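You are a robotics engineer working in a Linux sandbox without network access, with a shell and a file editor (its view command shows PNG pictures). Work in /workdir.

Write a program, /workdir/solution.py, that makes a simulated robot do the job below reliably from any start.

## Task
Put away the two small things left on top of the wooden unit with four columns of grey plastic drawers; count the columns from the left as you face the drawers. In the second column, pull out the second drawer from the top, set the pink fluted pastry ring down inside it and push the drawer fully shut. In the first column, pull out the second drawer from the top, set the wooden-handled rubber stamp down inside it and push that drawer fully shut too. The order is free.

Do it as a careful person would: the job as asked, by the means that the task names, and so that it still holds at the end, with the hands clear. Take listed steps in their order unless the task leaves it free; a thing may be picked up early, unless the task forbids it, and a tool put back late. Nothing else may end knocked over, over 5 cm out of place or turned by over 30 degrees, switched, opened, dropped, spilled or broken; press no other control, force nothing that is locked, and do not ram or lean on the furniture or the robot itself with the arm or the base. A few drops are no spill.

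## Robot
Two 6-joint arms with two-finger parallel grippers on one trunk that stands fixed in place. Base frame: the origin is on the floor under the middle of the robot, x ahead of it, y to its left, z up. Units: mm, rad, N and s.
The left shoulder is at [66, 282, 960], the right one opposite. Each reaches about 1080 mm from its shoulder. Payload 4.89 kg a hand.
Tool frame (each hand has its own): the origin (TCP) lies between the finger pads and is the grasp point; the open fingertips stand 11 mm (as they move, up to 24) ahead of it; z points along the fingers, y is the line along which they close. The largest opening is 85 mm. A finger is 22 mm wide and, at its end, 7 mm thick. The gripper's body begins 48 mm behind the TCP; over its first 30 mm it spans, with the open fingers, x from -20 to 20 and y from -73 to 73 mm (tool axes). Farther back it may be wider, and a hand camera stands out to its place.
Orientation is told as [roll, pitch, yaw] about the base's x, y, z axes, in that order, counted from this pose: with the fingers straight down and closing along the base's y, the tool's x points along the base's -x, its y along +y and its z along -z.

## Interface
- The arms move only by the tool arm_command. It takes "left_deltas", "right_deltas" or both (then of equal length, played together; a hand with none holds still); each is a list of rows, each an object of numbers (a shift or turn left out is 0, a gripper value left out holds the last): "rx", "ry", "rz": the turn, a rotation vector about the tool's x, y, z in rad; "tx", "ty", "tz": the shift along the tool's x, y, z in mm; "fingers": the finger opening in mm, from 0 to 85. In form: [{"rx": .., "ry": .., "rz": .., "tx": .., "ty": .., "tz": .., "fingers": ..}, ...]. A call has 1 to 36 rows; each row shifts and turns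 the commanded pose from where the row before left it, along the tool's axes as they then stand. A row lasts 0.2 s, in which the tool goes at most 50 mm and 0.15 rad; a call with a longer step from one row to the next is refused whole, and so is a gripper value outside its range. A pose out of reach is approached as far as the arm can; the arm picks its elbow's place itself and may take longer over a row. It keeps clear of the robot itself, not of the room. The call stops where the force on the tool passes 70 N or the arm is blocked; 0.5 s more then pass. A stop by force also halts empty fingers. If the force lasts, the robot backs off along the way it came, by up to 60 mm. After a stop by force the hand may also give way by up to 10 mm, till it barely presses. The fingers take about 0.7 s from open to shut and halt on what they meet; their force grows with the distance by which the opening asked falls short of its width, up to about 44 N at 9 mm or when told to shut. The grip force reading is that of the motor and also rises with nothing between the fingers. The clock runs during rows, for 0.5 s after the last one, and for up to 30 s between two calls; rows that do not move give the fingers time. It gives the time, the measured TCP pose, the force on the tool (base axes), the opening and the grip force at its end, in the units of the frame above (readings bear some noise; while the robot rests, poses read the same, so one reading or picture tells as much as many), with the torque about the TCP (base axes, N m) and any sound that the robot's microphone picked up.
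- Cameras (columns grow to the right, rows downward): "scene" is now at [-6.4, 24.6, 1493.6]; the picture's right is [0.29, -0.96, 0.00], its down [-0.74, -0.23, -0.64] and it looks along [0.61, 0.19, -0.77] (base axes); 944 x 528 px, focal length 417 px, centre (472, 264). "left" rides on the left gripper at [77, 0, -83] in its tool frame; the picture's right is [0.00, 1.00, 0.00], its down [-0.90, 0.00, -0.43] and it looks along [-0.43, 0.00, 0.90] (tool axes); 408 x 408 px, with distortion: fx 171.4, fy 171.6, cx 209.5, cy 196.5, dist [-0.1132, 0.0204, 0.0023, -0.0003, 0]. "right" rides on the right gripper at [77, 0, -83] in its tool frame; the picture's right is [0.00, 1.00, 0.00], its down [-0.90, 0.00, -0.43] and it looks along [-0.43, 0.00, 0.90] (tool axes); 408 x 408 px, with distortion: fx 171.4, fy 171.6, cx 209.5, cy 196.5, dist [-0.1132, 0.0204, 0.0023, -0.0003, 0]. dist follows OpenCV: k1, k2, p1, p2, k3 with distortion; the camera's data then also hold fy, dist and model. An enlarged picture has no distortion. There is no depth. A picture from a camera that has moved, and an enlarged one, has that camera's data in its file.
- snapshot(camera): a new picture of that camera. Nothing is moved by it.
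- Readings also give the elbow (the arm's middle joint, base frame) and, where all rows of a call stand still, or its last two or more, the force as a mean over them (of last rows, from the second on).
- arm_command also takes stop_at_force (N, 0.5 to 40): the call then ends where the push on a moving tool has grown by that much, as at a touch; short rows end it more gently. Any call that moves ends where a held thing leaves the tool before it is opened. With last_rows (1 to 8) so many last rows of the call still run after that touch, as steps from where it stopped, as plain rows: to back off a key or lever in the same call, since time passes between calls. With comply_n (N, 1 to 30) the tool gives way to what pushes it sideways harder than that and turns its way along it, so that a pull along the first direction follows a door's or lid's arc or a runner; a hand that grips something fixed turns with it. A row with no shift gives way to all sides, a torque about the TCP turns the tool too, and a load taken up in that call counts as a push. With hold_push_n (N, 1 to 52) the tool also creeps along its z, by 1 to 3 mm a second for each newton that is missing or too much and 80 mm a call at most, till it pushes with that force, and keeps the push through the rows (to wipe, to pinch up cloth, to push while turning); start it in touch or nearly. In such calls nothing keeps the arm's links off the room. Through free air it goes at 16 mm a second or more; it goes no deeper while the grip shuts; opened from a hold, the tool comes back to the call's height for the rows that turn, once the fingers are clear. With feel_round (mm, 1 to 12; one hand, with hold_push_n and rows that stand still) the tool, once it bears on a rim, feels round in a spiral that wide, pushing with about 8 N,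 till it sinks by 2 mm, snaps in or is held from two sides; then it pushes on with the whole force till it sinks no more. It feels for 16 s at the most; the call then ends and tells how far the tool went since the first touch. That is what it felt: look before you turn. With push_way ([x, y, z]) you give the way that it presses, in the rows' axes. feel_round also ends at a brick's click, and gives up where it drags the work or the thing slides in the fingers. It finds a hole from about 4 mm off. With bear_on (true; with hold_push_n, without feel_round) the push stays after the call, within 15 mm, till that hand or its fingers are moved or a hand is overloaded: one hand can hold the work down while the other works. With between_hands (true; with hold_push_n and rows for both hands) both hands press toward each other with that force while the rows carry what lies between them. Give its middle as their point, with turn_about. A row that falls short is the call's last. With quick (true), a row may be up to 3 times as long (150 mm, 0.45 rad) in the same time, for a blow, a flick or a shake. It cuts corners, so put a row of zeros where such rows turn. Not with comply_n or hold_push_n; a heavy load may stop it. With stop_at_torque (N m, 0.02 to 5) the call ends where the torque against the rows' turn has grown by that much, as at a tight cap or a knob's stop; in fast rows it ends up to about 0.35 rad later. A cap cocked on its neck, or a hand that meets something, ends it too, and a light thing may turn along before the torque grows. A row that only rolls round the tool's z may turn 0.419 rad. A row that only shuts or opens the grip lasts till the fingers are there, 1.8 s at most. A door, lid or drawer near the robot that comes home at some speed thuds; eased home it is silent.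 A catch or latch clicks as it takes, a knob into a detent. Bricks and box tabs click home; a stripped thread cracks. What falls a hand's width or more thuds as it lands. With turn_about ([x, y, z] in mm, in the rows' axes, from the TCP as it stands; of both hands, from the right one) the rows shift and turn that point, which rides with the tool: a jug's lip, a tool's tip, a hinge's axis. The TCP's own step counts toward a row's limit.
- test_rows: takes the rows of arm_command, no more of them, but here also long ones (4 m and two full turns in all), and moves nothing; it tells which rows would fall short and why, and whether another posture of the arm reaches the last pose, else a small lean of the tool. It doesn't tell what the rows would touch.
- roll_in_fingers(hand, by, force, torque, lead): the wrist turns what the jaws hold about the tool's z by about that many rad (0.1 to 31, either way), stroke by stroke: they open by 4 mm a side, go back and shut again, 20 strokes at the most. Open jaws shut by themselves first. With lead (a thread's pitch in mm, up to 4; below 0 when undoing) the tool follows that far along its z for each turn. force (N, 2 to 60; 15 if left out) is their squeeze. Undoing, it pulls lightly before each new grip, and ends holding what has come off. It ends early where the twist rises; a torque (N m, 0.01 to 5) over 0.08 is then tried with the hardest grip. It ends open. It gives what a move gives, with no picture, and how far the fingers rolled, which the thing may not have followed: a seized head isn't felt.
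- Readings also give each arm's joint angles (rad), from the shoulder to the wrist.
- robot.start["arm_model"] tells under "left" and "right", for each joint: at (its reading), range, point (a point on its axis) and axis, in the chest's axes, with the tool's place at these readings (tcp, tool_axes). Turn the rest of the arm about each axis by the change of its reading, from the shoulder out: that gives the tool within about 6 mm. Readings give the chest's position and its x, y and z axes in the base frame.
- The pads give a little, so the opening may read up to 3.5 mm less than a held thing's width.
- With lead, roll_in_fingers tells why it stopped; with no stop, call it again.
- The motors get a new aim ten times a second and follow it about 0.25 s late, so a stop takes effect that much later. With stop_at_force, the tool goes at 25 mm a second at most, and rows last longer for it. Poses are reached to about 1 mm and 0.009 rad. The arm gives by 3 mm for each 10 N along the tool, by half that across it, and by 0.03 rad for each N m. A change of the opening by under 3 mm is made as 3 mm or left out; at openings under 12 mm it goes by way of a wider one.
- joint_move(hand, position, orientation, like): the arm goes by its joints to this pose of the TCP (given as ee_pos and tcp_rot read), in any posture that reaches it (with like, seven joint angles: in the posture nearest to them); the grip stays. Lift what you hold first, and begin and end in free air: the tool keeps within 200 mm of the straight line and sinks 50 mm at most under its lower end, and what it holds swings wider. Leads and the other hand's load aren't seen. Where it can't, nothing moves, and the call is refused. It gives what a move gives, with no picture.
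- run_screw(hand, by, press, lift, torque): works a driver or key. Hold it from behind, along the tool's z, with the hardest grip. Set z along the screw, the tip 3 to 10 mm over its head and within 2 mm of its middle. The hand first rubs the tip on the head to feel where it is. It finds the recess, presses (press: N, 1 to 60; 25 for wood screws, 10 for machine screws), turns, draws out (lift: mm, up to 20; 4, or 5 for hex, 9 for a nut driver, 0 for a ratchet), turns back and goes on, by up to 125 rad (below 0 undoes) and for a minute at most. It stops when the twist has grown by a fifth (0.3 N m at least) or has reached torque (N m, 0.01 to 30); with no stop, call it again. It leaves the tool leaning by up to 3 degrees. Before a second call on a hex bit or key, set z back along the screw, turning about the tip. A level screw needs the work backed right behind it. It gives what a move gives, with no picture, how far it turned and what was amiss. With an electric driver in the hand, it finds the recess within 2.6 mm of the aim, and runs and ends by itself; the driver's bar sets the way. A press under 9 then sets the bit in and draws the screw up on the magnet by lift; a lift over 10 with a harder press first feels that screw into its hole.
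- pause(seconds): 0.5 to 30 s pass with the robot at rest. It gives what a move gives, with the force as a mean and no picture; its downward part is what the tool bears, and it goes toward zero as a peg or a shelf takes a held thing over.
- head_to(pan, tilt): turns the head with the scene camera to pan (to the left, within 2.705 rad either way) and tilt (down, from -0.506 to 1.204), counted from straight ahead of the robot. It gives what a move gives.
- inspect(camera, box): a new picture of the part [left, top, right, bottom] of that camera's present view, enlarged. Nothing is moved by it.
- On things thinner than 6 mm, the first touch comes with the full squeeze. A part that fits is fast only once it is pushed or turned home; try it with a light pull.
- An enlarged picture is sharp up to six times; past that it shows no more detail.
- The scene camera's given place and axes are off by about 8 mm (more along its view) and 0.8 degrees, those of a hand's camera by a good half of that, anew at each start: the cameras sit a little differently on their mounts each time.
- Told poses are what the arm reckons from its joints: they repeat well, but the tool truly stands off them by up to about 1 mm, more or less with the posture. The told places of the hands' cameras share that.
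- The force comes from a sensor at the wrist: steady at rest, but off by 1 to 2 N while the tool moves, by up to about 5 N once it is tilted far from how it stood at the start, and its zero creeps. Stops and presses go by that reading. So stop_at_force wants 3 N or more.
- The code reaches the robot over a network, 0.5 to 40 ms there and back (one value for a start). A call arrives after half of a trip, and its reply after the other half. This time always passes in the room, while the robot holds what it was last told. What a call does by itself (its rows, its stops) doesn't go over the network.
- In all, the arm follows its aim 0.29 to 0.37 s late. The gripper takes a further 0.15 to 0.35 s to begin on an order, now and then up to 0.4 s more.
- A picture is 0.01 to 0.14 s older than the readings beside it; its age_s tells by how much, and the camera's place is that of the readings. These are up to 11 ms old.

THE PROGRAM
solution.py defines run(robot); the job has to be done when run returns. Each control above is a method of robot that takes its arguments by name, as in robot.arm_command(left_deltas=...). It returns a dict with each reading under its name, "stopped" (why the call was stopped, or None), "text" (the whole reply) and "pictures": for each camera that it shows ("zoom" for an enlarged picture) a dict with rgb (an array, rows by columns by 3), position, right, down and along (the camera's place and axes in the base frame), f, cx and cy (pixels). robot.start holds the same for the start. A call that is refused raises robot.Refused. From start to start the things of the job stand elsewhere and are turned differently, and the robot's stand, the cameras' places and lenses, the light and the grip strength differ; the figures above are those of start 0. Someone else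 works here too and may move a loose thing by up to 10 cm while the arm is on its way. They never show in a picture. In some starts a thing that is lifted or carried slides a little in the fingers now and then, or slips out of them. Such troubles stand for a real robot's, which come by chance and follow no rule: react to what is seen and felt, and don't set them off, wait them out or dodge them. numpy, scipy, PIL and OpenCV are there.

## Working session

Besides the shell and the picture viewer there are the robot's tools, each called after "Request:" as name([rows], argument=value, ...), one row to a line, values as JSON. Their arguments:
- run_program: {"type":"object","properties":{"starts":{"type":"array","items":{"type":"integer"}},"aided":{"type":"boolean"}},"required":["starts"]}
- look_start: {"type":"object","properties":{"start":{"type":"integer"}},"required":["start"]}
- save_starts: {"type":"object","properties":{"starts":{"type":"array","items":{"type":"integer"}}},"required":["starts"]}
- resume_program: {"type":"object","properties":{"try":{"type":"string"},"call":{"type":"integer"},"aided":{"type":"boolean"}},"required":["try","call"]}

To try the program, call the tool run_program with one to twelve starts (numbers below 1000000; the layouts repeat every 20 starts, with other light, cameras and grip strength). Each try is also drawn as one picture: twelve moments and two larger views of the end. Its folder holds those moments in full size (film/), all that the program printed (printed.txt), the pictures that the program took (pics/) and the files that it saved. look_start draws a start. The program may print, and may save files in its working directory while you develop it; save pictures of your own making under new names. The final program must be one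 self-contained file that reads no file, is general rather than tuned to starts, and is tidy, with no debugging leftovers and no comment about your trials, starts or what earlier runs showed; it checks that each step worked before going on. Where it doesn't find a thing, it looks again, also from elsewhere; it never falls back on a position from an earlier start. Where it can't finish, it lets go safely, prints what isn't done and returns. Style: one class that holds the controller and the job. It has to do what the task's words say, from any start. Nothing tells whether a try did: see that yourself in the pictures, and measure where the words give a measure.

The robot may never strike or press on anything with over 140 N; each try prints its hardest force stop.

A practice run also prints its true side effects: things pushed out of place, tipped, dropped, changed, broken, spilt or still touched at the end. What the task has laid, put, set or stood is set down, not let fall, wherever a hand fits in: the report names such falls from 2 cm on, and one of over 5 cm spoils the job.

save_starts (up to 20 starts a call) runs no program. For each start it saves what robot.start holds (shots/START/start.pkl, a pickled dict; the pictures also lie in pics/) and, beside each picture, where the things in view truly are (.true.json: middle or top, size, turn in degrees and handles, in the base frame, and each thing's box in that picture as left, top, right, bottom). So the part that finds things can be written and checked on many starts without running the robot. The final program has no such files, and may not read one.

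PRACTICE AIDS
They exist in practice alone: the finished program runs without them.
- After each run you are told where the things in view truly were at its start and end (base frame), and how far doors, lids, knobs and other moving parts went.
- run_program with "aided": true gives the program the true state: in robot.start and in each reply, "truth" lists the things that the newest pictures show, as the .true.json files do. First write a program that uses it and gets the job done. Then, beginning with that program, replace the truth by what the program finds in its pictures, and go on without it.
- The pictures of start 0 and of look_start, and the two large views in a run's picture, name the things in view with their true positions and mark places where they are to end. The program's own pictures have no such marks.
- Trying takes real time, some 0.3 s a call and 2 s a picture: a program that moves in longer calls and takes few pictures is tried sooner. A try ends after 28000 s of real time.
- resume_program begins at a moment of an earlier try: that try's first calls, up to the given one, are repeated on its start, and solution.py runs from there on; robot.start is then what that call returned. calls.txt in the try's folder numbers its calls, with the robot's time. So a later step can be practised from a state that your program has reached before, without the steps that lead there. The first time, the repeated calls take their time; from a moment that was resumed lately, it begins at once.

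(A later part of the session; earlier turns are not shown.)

Request:
run_program(starts=[500,7341,15223,28464,91006,130548,262149,404810,555551,777773,880015,999919])

```text
start 500: the program ran to its end; ended at 175 s after 89 calls; force stops 0; side effects: none; picture: runs/015_start500/film.png
truly, at the start (base frame, mm): second column fifth drawer middle [980.0, -57.0, 508.0], slid to 0.0 (shut 0.0, open 320.0); fluted pastry cutter middle [820.0, -290.0, 727.0], turned 0.0 degrees; first column fifth drawer middle [980.0, 278.0, 508.0], slid to 0.0 (shut 0.0, open 320.0); rubber stamp middle [823.0, 303.0, 751.0], turned 11.0 degrees; letter tray middle [973.0, -85.0, 919.0], turned -82.0 degrees; letter tray middle [973.0, -86.0, 873.0], turned -82.0 degrees; drawing paper sheet middle [973.0, 281.0, 712.0], its own corners [[823.0, 366.0, 712.0], [844.0, 167.0, 712.0], [1123.0, 196.0, 712.0], [1102.0, 395.0, 712.0]], 100% lying open; letter tray middle [973.0, -85.0, 827.0], turned -82.0 degrees; letter tray middle [973.0, -86.0, 781.0], turned -82.0 degrees
truly, at the end (base frame, mm): second column fifth drawer middle [980.0, -57.0, 508.0], slid to -0.0 (shut 0.0, open 320.0); first column fifth drawer middle [980.0, 278.0, 508.0], slid to -0.0 (shut 0.0, open 320.0); rubber stamp middle [939.0, 279.0, 531.0], turned 11.0 degrees
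truly, parts that move: second column fifth drawer slides from 0 (shut) to 320 (open) mm: 0 at the start, 0 to 236.9 on the way, -0 at the end; first column fifth drawer slides from 0 (shut) to 320 (open) mm: 0 at the start, 0 to 237.4 on the way, -0 at the end; second column top drawer slides from 0 (shut) to 320 (open) mm: 0 at the start, 0 to 0 on the way, 0 at the end; second column fourth drawer slides from 0 (shut) to 320 (open) mm: 0 at the start, 0 to 0 on the way, 0 at the end; second column third drawer slides from 0 (shut) to 320 (open) mm: 0 at the start, 0 to 0 on the way, 0 at the end; first column top drawer slides from 0 (shut) to 320 (open) mm: 0 at the start, 0 to 0 on the way, 0 at the end; third column fifth drawer slides from 0 (shut) to 320 (open) mm: 0 at the start, 0 to 0 on the way, 0 at the end; third column top drawer slides from 0 (shut) to 320 (open) mm: 0 at the start, 0 to 0 on the way, 0 at the end

start 7341: the program ran to its end; ended at 186 s after 90 calls; force stops 0; side effects: none; picture: runs/015_start7341/film.png
truly, at the start (base frame, mm): second column fifth drawer middle [980.0, -7.0, 508.0], slid to 0.0 (shut 0.0, open 320.0); fluted pastry cutter middle [820.0, -240.0, 727.0], turned 0.0 degrees; first column fifth drawer middle [980.0, 328.0, 508.0], slid to 0.0 (shut 0.0, open 320.0); rubber stamp middle [817.0, 272.0, 751.0], turned -34.0 degrees; letter tray middle [973.0, -35.0, 919.0], turned -82.0 degrees; letter tray middle [973.0, -36.0, 873.0], turned -82.0 degrees; letter tray middle [973.0, -35.0, 827.0], turned -82.0 degrees; letter tray middle [973.0, -36.0, 781.0], turned -82.0 degrees
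truly, at the end (base frame, mm): second column fifth drawer middle [980.0, -7.0, 508.0], slid to -0.0 (shut 0.0, open 320.0); fluted pastry cutter middle [938.0, -6.0, 507.0], turned 0.0 degrees; first column fifth drawer middle [980.0, 328.0, 508.0], slid to -0.0 (shut 0.0, open 320.0); rubber stamp middle [938.0, 328.0, 531.0], turned -35.0 degrees
truly, parts that move: second column fifth drawer slides from 0 (shut) to 320 (open) mm: 0 at the start, 0 to 236.3 on the way, -0 at the end; first column fifth drawer slides from 0 (shut) to 320 (open) mm: 0 at the start, 0 to 238.4 on the way, -0 at the end; second column top drawer slides from 0 (shut) to 320 (open) mm: 0 at the start, 0 to 0 on the way, 0 at the end; second column fourth drawer slides from 0 (shut) to 320 (open) mm: 0 at the start, 0 to 0 on the way, 0 at the end; second column third drawer slides from 0 (shut) to 320 (open) mm: 0 at the start, 0 to 0 on the way, 0 at the end; third column fifth drawer slides from 0 (shut) to 320 (open) mm: 0 at the start, 0 to 0 on the way, 0 at the end; first column top drawer slides from 0 (shut) to 320 (open) mm: 0 at the start, 0 to 0 on the way, 0 at the end; third column top drawer slides from 0 (shut) to 320 (open) mm: 0 at the start, 0 to 0 on the way, 0 at the end

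start 15223: the program ran to its end; ended at 196 s after 100 calls; force stops 0; side effects: none; picture: runs/015_start15223/film.png
truly, at the start (base frame, mm): second column fifth drawer middle [930.0, -57.0, 508.0], slid to 0.0 (shut 0.0, open 320.0); fluted pastry cutter middle [770.0, -290.0, 727.0], turned 0.0 degrees; first column fifth drawer middle [930.0, 278.0, 508.0], slid to 0.0 (shut 0.0, open 320.0); rubber stamp middle [862.0, 169.0, 751.0], turned 165.0 degrees; letter tray middle [923.0, -85.0, 919.0], turned -82.0 degrees; letter tray middle [923.0, -86.0, 873.0], turned -82.0 degrees; letter tray middle [923.0, -85.0, 827.0], turned -82.0 degrees; letter tray middle [923.0, -86.0, 781.0], turned -82.0 degrees; drawing paper sheet middle [923.0, 281.0, 712.0], its own corners [[773.0, 366.0, 712.0], [794.0, 167.0, 712.0], [1073.0, 196.0, 712.0], [1052.0, 395.0, 712.0]], 100% lying open; letter tray middle [923.0, -85.0, 735.0], turned -82.0 degrees
truly, at the end (base frame, mm): second column fifth drawer middle [930.0, -57.0, 508.0], slid to -0.0 (shut 0.0, open 320.0); fluted pastry cutter middle [888.0, -56.0, 507.0], turned 1.0 degrees; first column fifth drawer middle [930.0, 278.0, 508.0], slid to -0.0 (shut 0.0, open 320.0); rubber stamp middle [888.0, 278.0, 531.0], turned 172.0 degrees
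truly, parts that move: second column fifth drawer slides from 0 (shut) to 320 (open) mm: 0 at the start, 0 to 238.2 on the way, -0 at the end; first column fifth drawer slides from 0 (shut) to 320 (open) mm: 0 at the start, 0 to 239.3 on the way, -0 at the end; second column top drawer slides from 0 (shut) to 320 (open) mm: 0 at the start, 0 to 0 on the way, 0 at the end; second column fourth drawer slides from 0 (shut) to 320 (open) mm: 0 at the start, 0 to 0 on the way, 0 at the end; first column top drawer slides from 0 (shut) to 320 (open) mm: 0 at the start, 0 to 0 on the way, 0 at the end; second column third drawer slides from 0 (shut) to 320 (open) mm: 0 at the start, 0 to 0 on the way, 0 at the end; third column fifth drawer slides from 0 (shut) to 320 (open) mm: 0 at the start, 0 to 0 on the way, 0 at the end; third column top drawer slides from 0 (shut) to 320 (open) mm: 0 at the start, 0 to 0 on the way, 0 at the end

start 28464: the program ran to its end; ended at 176 s after 86 calls; force stops 0; side effects: none; picture: runs/015_start28464/film.png
truly, at the start (base frame, mm): second column fifth drawer middle [930.0, -7.0, 508.0], slid to 0.0 (shut 0.0, open 320.0); fluted pastry cutter middle [770.0, -240.0, 727.0], turned 0.0 degrees; first column fifth drawer middle [930.0, 328.0, 508.0], slid to 0.0 (shut 0.0, open 320.0); rubber stamp middle [784.0, 272.0, 751.0], turned 127.0 degrees; letter tray middle [923.0, -35.0, 919.0], turned -82.0 degrees; letter tray middle [923.0, -36.0, 873.0], turned -82.0 degrees; letter tray middle [923.0, -35.0, 827.0], turned -82.0 degrees; letter tray middle [923.0, -36.0, 781.0], turned -82.0 degrees
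truly, at the end (base frame, mm): second column fifth drawer middle [930.0, -7.0, 508.0], slid to -0.0 (shut 0.0, open 320.0); fluted pastry cutter middle [886.0, -7.0, 507.0], turned 0.0 degrees; first column fifth drawer middle [930.0, 328.0, 508.0], slid to -0.0 (shut 0.0, open 320.0); rubber stamp middle [889.0, 331.0, 531.0], turned 127.0 degrees
truly, parts that move: second column fifth drawer slides from 0 (shut) to 320 (open) mm: 0 at the start, 0 to 236.6 on the way, -0 at the end; first column fifth drawer slides from 0 (shut) to 320 (open) mm: 0 at the start, 0 to 237.4 on the way, -0 at the end; second column top drawer slides from 0 (shut) to 320 (open) mm: 0 at the start, 0 to 0 on the way, 0 at the end; second column fourth drawer slides from 0 (shut) to 320 (open) mm: 0 at the start, 0 to 0 on the way, 0 at the end; second column third drawer slides from 0 (shut) to 320 (open) mm: 0 at the start, 0 to 0 on the way, 0 at the end; third column fifth drawer slides from 0 (shut) to 320 (open) mm: 0 at the start, 0 to 0 on the way, 0 at the end; first column top drawer slides from 0 (shut) to 320 (open) mm: 0 at the start, 0 to 0 on the way, 0 at the end; third column top drawer slides from 0 (shut) to 320 (open) mm: 0 at the start, 0 to 0 on the way, 0 at the end

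start 91006: the program ran to its end; ended at 177 s after 88 calls; force stops 0; side effects: none; picture: runs/015_start91006/film.png
truly, at the start (base frame, mm): second column fifth drawer middle [930.0, -107.0, 508.0], slid to 0.0 (shut 0.0, open 320.0); fluted pastry cutter middle [770.0, -340.0, 727.0], turned 0.0 degrees; first column fifth drawer middle [930.0, 228.0, 508.0], slid to 0.0 (shut 0.0, open 320.0); rubber stamp middle [780.0, 99.0, 751.0], turned -148.0 degrees; drawing paper sheet middle [923.0, 231.0, 712.0], its own corners [[773.0, 316.0, 712.0], [794.0, 117.0, 712.0], [1073.0, 146.0, 712.0], [1052.0, 345.0, 712.0]], 100% lying open; letter tray middle [923.0, -135.0, 919.0], turned -82.0 degrees; letter tray middle [923.0, -136.0, 873.0], turned -82.0 degrees; letter tray middle [923.0, -135.0, 827.0], turned -82.0 degrees; letter tray middle [923.0, -136.0, 781.0], turned -82.0 degrees; letter tray middle [923.0, -135.0, 735.0], turned -82.0 degrees; first column top drawer middle [930.0, 228.0, 607.0], slid to 0.0 (shut 0.0, open 320.0)
truly, at the end (base frame, mm): second column fifth drawer middle [930.0, -107.0, 508.0], slid to -0.0 (shut 0.0, open 320.0); first column fifth drawer middle [930.0, 228.0, 508.0], slid to -0.0 (shut 0.0, open 320.0); rubber stamp middle [870.0, 230.0, 531.0], turned -146.0 degrees
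truly, parts that move: second column fifth drawer slides from 0 (shut) to 320 (open) mm: 0 at the start, 0 to 237.2 on the way, -0 at the end; first column fifth drawer slides from 0 (shut) to 320 (open) mm: 0 at the start, 0 to 238.4 on the way, -0 at the end; first column top drawer slides from 0 (shut) to 320 (open) mm: 0 at the start, 0 to 0 on the way, 0 at the end; second column top drawer slides from 0 (shut) to 320 (open) mm: 0 at the start, 0 to 0 on the way, 0 at the end; second column fourth drawer slides from 0 (shut) to 320 (open) mm: 0 at the start, 0 to 0 on the way, 0 at the end; second column third drawer slides from 0 (shut) to 320 (open) mm: 0 at the start, 0 to 0 on the way, 0 at the end; third column fifth drawer slides from 0 (shut) to 320 (open) mm: 0 at the start, 0 to 0 on the way, 0 at the end; third column top drawer slides from 0 (shut) to 320 (open) mm: 0 at the start, 0 to 0 on the way, 0 at the end

start 130548: the program ran to its end; ended at 179 s after 87 calls; force stops 0; side effects: none; picture: runs/015_start130548/film.png
truly, at the start (base frame, mm): second column fifth drawer middle [980.0, -107.0, 508.0], slid to 0.0 (shut 0.0, open 320.0); fluted pastry cutter middle [820.0, -340.0, 727.0], turned 0.0 degrees; first column fifth drawer middle [980.0, 228.0, 508.0], slid to 0.0 (shut 0.0, open 320.0); rubber stamp middle [797.0, 79.0, 751.0], turned -7.0 degrees; letter tray middle [973.0, -135.0, 919.0], turned -82.0 degrees; letter tray middle [973.0, -136.0, 873.0], turned -82.0 degrees; letter tray middle [973.0, -135.0, 827.0], turned -82.0 degrees; letter tray middle [973.0, -136.0, 781.0], turned -82.0 degrees; letter tray middle [973.0, -135.0, 735.0], turned -82.0 degrees
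truly, at the end (base frame, mm): second column fifth drawer middle [980.0, -107.0, 508.0], slid to -0.0 (shut 0.0, open 320.0); fluted pastry cutter middle [935.0, -107.0, 507.0], turned 1.0 degrees; first column fifth drawer middle [980.0, 228.0, 508.0], slid to -0.0 (shut 0.0, open 320.0); rubber stamp middle [939.0, 228.0, 531.0], turned -7.0 degrees
truly, parts that move: second column fifth drawer slides from 0 (shut) to 320 (open) mm: 0 at the start, 0 to 237.3 on the way, -0 at the end; first column fifth drawer slides from 0 (shut) to 320 (open) mm: 0 at the start, 0 to 238.2 on the way, -0 at the end; second column top drawer slides from 0 (shut) to 320 (open) mm: 0 at the start, 0 to 0 on the way, 0 at the end; second column fourth drawer slides from 0 (shut) to 320 (open) mm: 0 at the start, 0 to 0 on the way, 0 at the end; second column third drawer slides from 0 (shut) to 320 (open) mm: 0 at the start, 0 to 0 on the way, 0 at the end; first column top drawer slides from 0 (shut) to 320 (open) mm: 0 at the start, 0 to 0 on the way, 0 at the end; third column fifth drawer slides from 0 (shut) to 320 (open) mm: 0 at the start, 0 to 0 on the way, 0 at the end; third column top drawer slides from 0 (shut) to 320 (open) mm: 0 at the start, 0 to 0 on the way, 0 at the end

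start 262149: the program ran to its end; ended at 178 s after 91 calls; force stops 0; side effects: none; picture: runs/015_start262149/film.png
truly, at the start (base frame, mm): second column fifth drawer middle [930.0, 43.0, 508.0], slid to 0.0 (shut 0.0, open 320.0); fluted pastry cutter middle [770.0, -190.0, 727.0], turned 0.0 degrees; first column fifth drawer middle [930.0, 378.0, 508.0], slid to 0.0 (shut 0.0, open 320.0); rubber stamp middle [759.0, 386.0, 751.0], turned -41.0 degrees; letter tray middle [923.0, 16.0, 919.0], turned -82.0 degrees; letter tray middle [923.0, 15.0, 873.0], turned -82.0 degrees; letter tray middle [923.0, 16.0, 827.0], turned -82.0 degrees
truly, at the end (base frame, mm): second column fifth drawer middle [930.0, 43.0, 508.0], slid to -0.0 (shut 0.0, open 320.0); fluted pastry cutter middle [886.0, 44.0, 507.0], turned 0.0 degrees; first column fifth drawer middle [930.0, 378.0, 508.0], slid to -0.0 (shut 0.0, open 320.0); rubber stamp middle [890.0, 378.0, 531.0], turned -42.0 degrees
truly, parts that move: second column fifth drawer slides from 0 (shut) to 320 (open) mm: 0 at the start, 0 to 237.2 on the way, -0 at the end; first column fifth drawer slides from 0 (shut) to 320 (open) mm: 0 at the start, 0 to 238.7 on the way, -0 at the end; second column top drawer slides from 0 (shut) to 320 (open) mm: 0 at the start, 0 to 0 on the way, 0 at the end; second column fourth drawer slides from 0 (shut) to 320 (open) mm: 0 at the start, 0 to 0 on the way, 0 at the end; first column top drawer slides from 0 (shut) to 320 (open) mm: 0 at the start, 0 to 0 on the way, 0 at the end; second column third drawer slides from 0 (shut) to 320 (open) mm: 0 at the start, 0 to 0 on the way, 0 at the end; third column fifth drawer slides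 from 0 (shut) to 320 (open) mm: 0 at the start, 0 to 0 on the way, 0 at the end; third column top drawer slides from 0 (shut) to 320 (open) mm: 0 at the start, 0 to 0 on the way, 0 at the end

start 404810: the program ran to its end; ended at 183 s after 90 calls; force stops 0; side effects: none; picture: runs/015_start404810/film.png
truly, at the start (base frame, mm): second column fifth drawer middle [1030.0, -57.0, 508.0], slid to 0.0 (shut 0.0, open 320.0); fluted pastry cutter middle [870.0, -290.0, 727.0], turned 0.0 degrees; first column fifth drawer middle [1030.0, 278.0, 508.0], slid to 0.0 (shut 0.0, open 320.0); rubber stamp middle [857.0, 174.0, 751.0], turned -102.0 degrees
truly, at the end (base frame, mm): second column fifth drawer middle [1030.0, -57.0, 508.0], slid to -0.0 (shut 0.0, open 320.0); fluted pastry cutter middle [984.0, -55.0, 507.0], turned 1.0 degrees; first column fifth drawer middle [1030.0, 278.0, 508.0], slid to -0.0 (shut 0.0, open 320.0); rubber stamp middle [988.0, 277.0, 531.0], turned -102.0 degrees
truly, parts that move: second column fifth drawer slides from 0 (shut) to 320 (open) mm: 0 at the start, 0 to 235.3 on the way, -0 at the end; first column fifth drawer slides from 0 (shut) to 320 (open) mm: 0 at the start, 0 to 237.5 on the way, -0 at the end; second column top drawer slides from 0 (shut) to 320 (open) mm: 0 at the start, 0 to 0 on the way, 0 at the end; second column fourth drawer slides from 0 (shut) to 320 (open) mm: 0 at the start, 0 to 0 on the way, 0 at the end; second column third drawer slides from 0 (shut) to 320 (open) mm: 0 at the start, 0 to 0 on the way, 0 at the end; third column fifth drawer slides from 0 (shut) to 320 (open) mm: 0 at the start, 0 to 0 on the way, 0 at the end; first column top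 drawer slides from 0 (shut) to 320 (open) mm: 0 at the start, 0 to 0 on the way, 0 at the end; third column top drawer slides from 0 (shut) to 320 (open) mm: 0 at the start, 0 to 0 on the way, 0 at the end

start 555551: the program ran to its end; ended at 182 s after 89 calls; force stops 0; side effects: none; picture: runs/015_start555551/film.png
truly, at the start (base frame, mm): second column fifth drawer middle [930.0, -157.0, 508.0], slid to 0.0 (shut 0.0, open 320.0); fluted pastry cutter middle [770.0, -390.0, 727.0], turned 0.0 degrees; first column fifth drawer middle [930.0, 178.0, 508.0], slid to 0.0 (shut 0.0, open 320.0); rubber stamp middle [787.0, 52.0, 751.0], turned 103.0 degrees; letter tray middle [923.0, -185.0, 919.0], turned -82.0 degrees; letter tray middle [923.0, -186.0, 873.0], turned -82.0 degrees; letter tray middle [923.0, -185.0, 827.0], turned -82.0 degrees; letter tray middle [923.0, -186.0, 781.0], turned -82.0 degrees; letter tray middle [923.0, -185.0, 735.0], turned -82.0 degrees; drawing paper sheet middle [923.0, 181.0, 712.0], its own corners [[773.0, 266.0, 712.0], [794.0, 67.0, 712.0], [1073.0, 96.0, 712.0], [1052.0, 295.0, 712.0]], 100% lying open
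truly, at the end (base frame, mm): second column fifth drawer middle [930.0, -157.0, 508.0], slid to -0.0 (shut 0.0, open 320.0); first column fifth drawer middle [930.0, 178.0, 508.0], slid to -0.0 (shut 0.0, open 320.0); rubber stamp middle [870.0, 177.0, 531.0], turned 103.0 degrees
truly, parts that move: second column fifth drawer slides from 0 (shut) to 320 (open) mm: 0 at the start, 0 to 236.4 on the way, -0 at the end; first column fifth drawer slides from 0 (shut) to 320 (open) mm: 0 at the start, 0 to 236.8 on the way, -0 at the end; second column top drawer slides from 0 (shut) to 320 (open) mm: 0 at the start, 0 to 0 on the way, 0 at the end; second column fourth drawer slides from 0 (shut) to 320 (open) mm: 0 at the start, 0 to 0 on the way, 0 at the end; first column top drawer slides from 0 (shut) to 320 (open) mm: 0 at the start, 0 to 0 on the way, 0 at the end; second column third drawer slides from 0 (shut) to 320 (open) mm: 0 at the start, 0 to 0 on the way, 0 at the end; third column fifth drawer slides from 0 (shut) to 320 (open) mm: 0 at the start, 0 to 0 on the way, 0 at the end; third column top drawer slides from 0 (shut) to 320 (open) mm: 0 at the start, 0 to 0 on the way, 0 at the end

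start 777773: the program ran to its end; ended at 177 s after 89 calls; force stops 0; side effects: none; picture: runs/015_start777773/film.png
truly, at the start (base frame, mm): second column fifth drawer middle [1030.0, -7.0, 508.0], slid to 0.0 (shut 0.0, open 320.0); fluted pastry cutter middle [870.0, -240.0, 727.0], turned 0.0 degrees; first column fifth drawer middle [1030.0, 328.0, 508.0], slid to 0.0 (shut 0.0, open 320.0); rubber stamp middle [879.0, 218.0, 751.0], turned 24.0 degrees
truly, at the end (base frame, mm): second column fifth drawer middle [1030.0, -7.0, 508.0], slid to -0.0 (shut 0.0, open 320.0); fluted pastry cutter middle [987.0, -6.0, 507.0], turned 3.0 degrees; first column fifth drawer middle [1030.0, 328.0, 508.0], slid to -0.0 (shut 0.0, open 320.0); rubber stamp middle [989.0, 329.0, 531.0], turned 24.0 degrees
truly, parts that move: second column fifth drawer slides from 0 (shut) to 320 (open) mm: 0 at the start, 0 to 236.3 on the way, -0 at the end; first column fifth drawer slides from 0 (shut) to 320 (open) mm: 0 at the start, 0 to 237.4 on the way, -0 at the end; second column top drawer slides from 0 (shut) to 320 (open) mm: 0 at the start, 0 to 0 on the way, 0 at the end; second column fourth drawer slides from 0 (shut) to 320 (open) mm: 0 at the start, 0 to 0 on the way, 0 at the end; second column third drawer slides from 0 (shut) to 320 (open) mm: 0 at the start, 0 to 0 on the way, 0 at the end; first column top drawer slides from 0 (shut) to 320 (open) mm: 0 at the start, 0 to 0 on the way, 0 at the end; third column fifth drawer slides from 0 (shut) to 320 (open) mm: 0 at the start, 0 to 0 on the way, 0 at the end; third column top drawer slides from 0 (shut) to 320 (open) mm: 0 at the start, 0 to 0 on the way, 0 at the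 end

start 880015: the program ran to its end; ended at 183 s after 89 calls; force stops 0; side effects: none; picture: runs/015_start880015/film.png
truly, at the start (base frame, mm): second column fifth drawer middle [1030.0, 43.0, 508.0], slid to 0.0 (shut 0.0, open 320.0); fluted pastry cutter middle [870.0, -190.0, 727.0], turned 0.0 degrees; first column fifth drawer middle [1030.0, 378.0, 508.0], slid to 0.0 (shut 0.0, open 320.0); rubber stamp middle [926.0, 263.0, 751.0], turned 179.0 degrees; letter tray middle [1023.0, 15.0, 919.0], turned -82.0 degrees; letter tray middle [1023.0, 14.0, 873.0], turned -82.0 degrees; letter tray middle [1023.0, 15.0, 827.0], turned -82.0 degrees; drawing paper sheet middle [1023.0, 381.0, 712.0], its own corners [[873.0, 466.0, 712.0], [894.0, 267.0, 712.0], [1173.0, 296.0, 712.0], [1152.0, 495.0, 712.0]], 100% lying open; letter tray middle [1023.0, 14.0, 781.0], turned -82.0 degrees
truly, at the end (base frame, mm): second column fifth drawer middle [1030.0, 43.0, 508.0], slid to -0.0 (shut 0.0, open 320.0); first column fifth drawer middle [1030.0, 378.0, 508.0], slid to -0.0 (shut 0.0, open 320.0); rubber stamp middle [967.0, 380.0, 531.0], turned 180.0 degrees
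truly, parts that move: second column fifth drawer slides from 0 (shut) to 320 (open) mm: 0 at the start, 0 to 236.6 on the way, -0 at the end; first column fifth drawer slides from 0 (shut) to 320 (open) mm: 0 at the start, 0 to 236.9 on the way, -0 at the end; second column top drawer slides from 0 (shut) to 320 (open) mm: 0 at the start, 0 to 0 on the way, 0 at the end; second column fourth drawer slides from 0 (shut) to 320 (open) mm: 0 at the start, 0 to 0 on the way, 0 at the end; second column third drawer slides from 0 (shut) to 320 (open) mm: 0 at the start, 0 to 0 on the way, 0 at the end; first column top drawer slides from 0 (shut) to 320 (open) mm: 0 at the start, 0 to 0 on the way, 0 at the end; third column fifth drawer slides from 0 (shut) to 320 (open) mm: 0 at the start, 0 to 0 on the way, 0 at the end; third column top drawer slides from 0 (shut) to 320 (open) mm: 0 at the start, 0 to 0 on the way, 0 at the end

start 999919: the program ran to its end; ended at 172 s after 88 calls; force stops 0; side effects: none; picture: runs/015_start999919/film.png
truly, at the start (base frame, mm): second column fifth drawer middle [880.0, -107.0, 508.0], slid to 0.0 (shut 0.0, open 320.0); fluted pastry cutter middle [720.0, -340.0, 727.0], turned 0.0 degrees; first column fifth drawer middle [880.0, 228.0, 508.0], slid to 0.0 (shut 0.0, open 320.0); rubber stamp middle [717.0, 163.0, 751.0], turned 89.0 degrees; letter tray middle [873.0, -135.0, 919.0], turned -82.0 degrees; letter tray middle [873.0, -136.0, 873.0], turned -82.0 degrees; letter tray middle [873.0, -135.0, 827.0], turned -82.0 degrees; drawing paper sheet middle [873.0, 231.0, 712.0], its own corners [[723.0, 316.0, 712.0], [744.0, 117.0, 712.0], [1023.0, 146.0, 712.0], [1002.0, 345.0, 712.0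]], 100% lying open; letter tray middle [873.0, -136.0, 781.0], turned -82.0 degrees; drawing paper sheet middle [873.0, -529.0, 712.0], its own corners [[741.0, -372.0, 712.0], [725.0, -672.0, 712.0], [1005.0, -686.0, 712.0], [1021.0, -387.0, 713.0]], 100% lying open; letter tray middle [873.0, -135.0, 735.0], turned -82.0 degrees; first column top drawer middle [880.0, 228.0, 607.0], slid to 0.0 (shut 0.0, open 320.0); third column top drawer middle [880.0, -442.0, 607.0], slid to 0.0 (shut 0.0, open 320.0)
truly, at the end (base frame, mm): second column fifth drawer middle [880.0, -107.0, 508.0], slid to -0.0 (shut 0.0, open 320.0); first column fifth drawer middle [880.0, 228.0, 508.0], slid to -0.0 (shut 0.0, open 320.0); rubber stamp middle [817.0, 227.0, 531.0], turned 89.0 degrees
truly, parts that move: second column fifth drawer slides from 0 (shut) to 320 (open) mm: 0 at the start, 0 to 236.5 on the way, -0 at the end; first column fifth drawer slides from 0 (shut) to 320 (open) mm: 0 at the start, 0 to 218 on the way, -0 at the end; first column top drawer slides from 0 (shut) to 320 (open) mm: 0 at the start, 0 to 0 on the way, 0 at the end; third column top drawer slides from 0 (shut) to 320 (open) mm: 0 at the start, 0 to 0 on the way, 0 at the end; second column top drawer slides from 0 (shut) to 320 (open) mm: 0 at the start, 0 to 0 on the way, 0 at the end; second column fourth drawer slides from 0 (shut) to 320 (open) mm: 0 at the start, 0 to 0 on the way, 0 at the end; second column third drawer slides from 0 (shut) to 320 (open) mm: 0 at the start, 0 to 0 on the way, 0 at the end; third column fifth drawer slides from 0 (shut) to 320 (open) mm: 0 at the start, 0 to 0 on the way, 0 at the end
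```

```bash
cd /workdir; cat runs/015*/printed.txt | wc -c; for d in runs/015*; do echo -n "${d#runs/015_start}:$(ls $d/pics/*zoom*.png | wc -l) "; done; echo; python - <<'EOF'
import glob,cv2,numpy as np
tiles=[]
for d in sorted(glob.glob('runs/015*')):
    z=sorted(glob.glob(d+'/pics/*zoom.png'))
    im=cv2.resize(cv2.imread(z[6]),(230,230)); cv2.putText(im,d.split('start')[1],(5,22),0,0.7,(0,0,255),2); tiles.append(im)
rows=[np.hstack(tiles[:6]),np.hstack(tiles[6:])]
for d in sorted(glob.glob('runs/015*')):
    z=sorted(glob.glob(d+'/pics/*zoom.png'))
    if len(z)>12:
        t=[]
        for p in z[5:]:
            im=cv2.resize(cv2.imread(p),(230,230)); cv2.putText(im,d.split('start')[1]+' '+p[-12:-9],(5,22),0,0.6,(0,0,255),2); t.append(im)
        t+=[t[0]*0]*(-len(t)%6)
        rows+=[np.hstack(t[i:i+6]) for i in range(0,len(t),6)]
cv2.imwrite('/tmp/o.png',np.vstack(rows))
EOF
sed -n '68,100p' runs/015_start15223/calls.txt | tr '\n' ';'
```

```text
0
130548:12 15223:14 262149:13 28464:12 404810:12 500:12 555551:12 7341:12 777773:12 880015:12 91006:12 999919:12 
68 129.1 s arm_command;69 130.9 s arm_command;70 132.3 s arm_command;71 133.1 s arm_command;72 134.0 s arm_command;73 140.2 s arm_command;74 140.2 s inspect;75 142.4 s arm_command;76 145.3 s arm_command;77 147.3 s arm_command;78 148.7 s arm_command;79 150.3 s arm_command;80 151.8 s arm_command;81 151.8 s inspect;82 153.9 s arm_command;83 156.2 s arm_command;84 156.3 s inspect;85 158.7 s arm_command;86 161.5 s arm_command;87 163.6 s arm_command;88 169.8 s arm_command;89 172.3 s arm_command;90 173.6 s arm_command;91 175.0 s arm_command;92 175.0 s inspect;93 177.1 s arm_command;94 178.8 s arm_command;95 182.2 s arm_command;96 187.0 s arm_command;97 189.9 s arm_command;98 191.2 s arm_command;99 195.1 s arm_command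;100 195.9 s arm_command;
```

View /tmp/o.png

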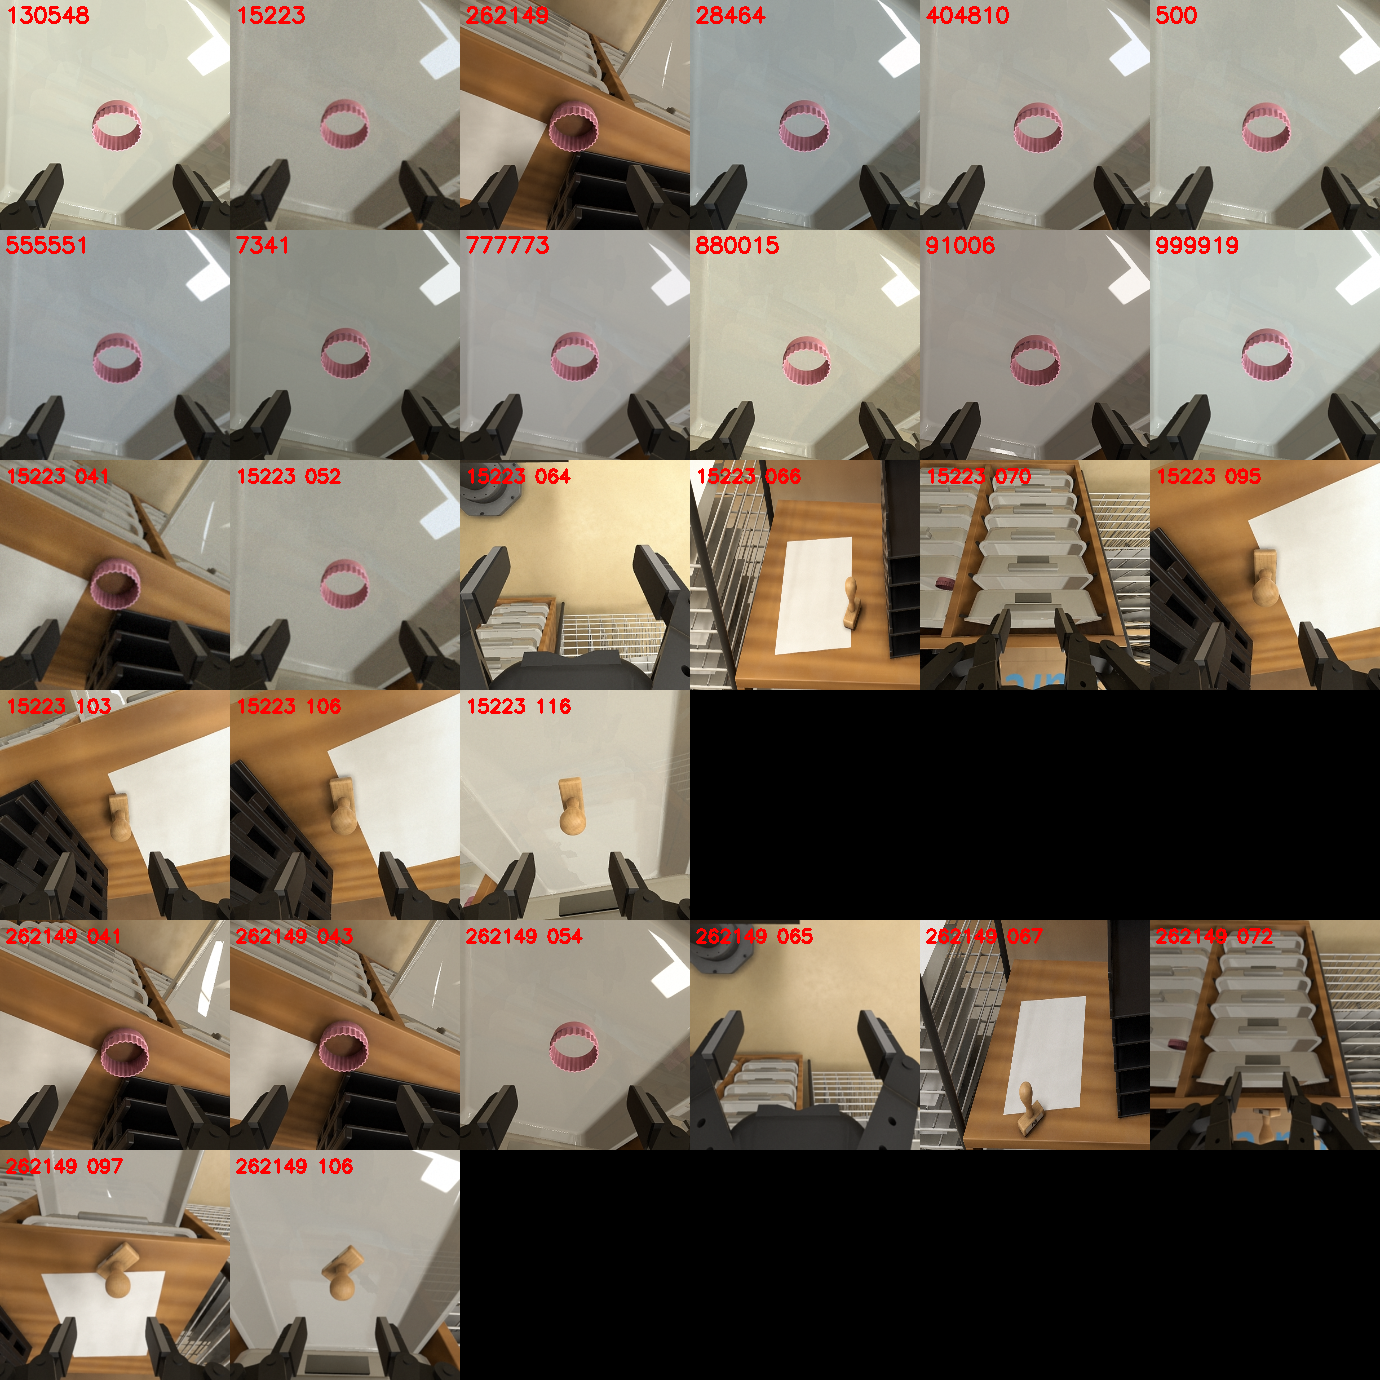

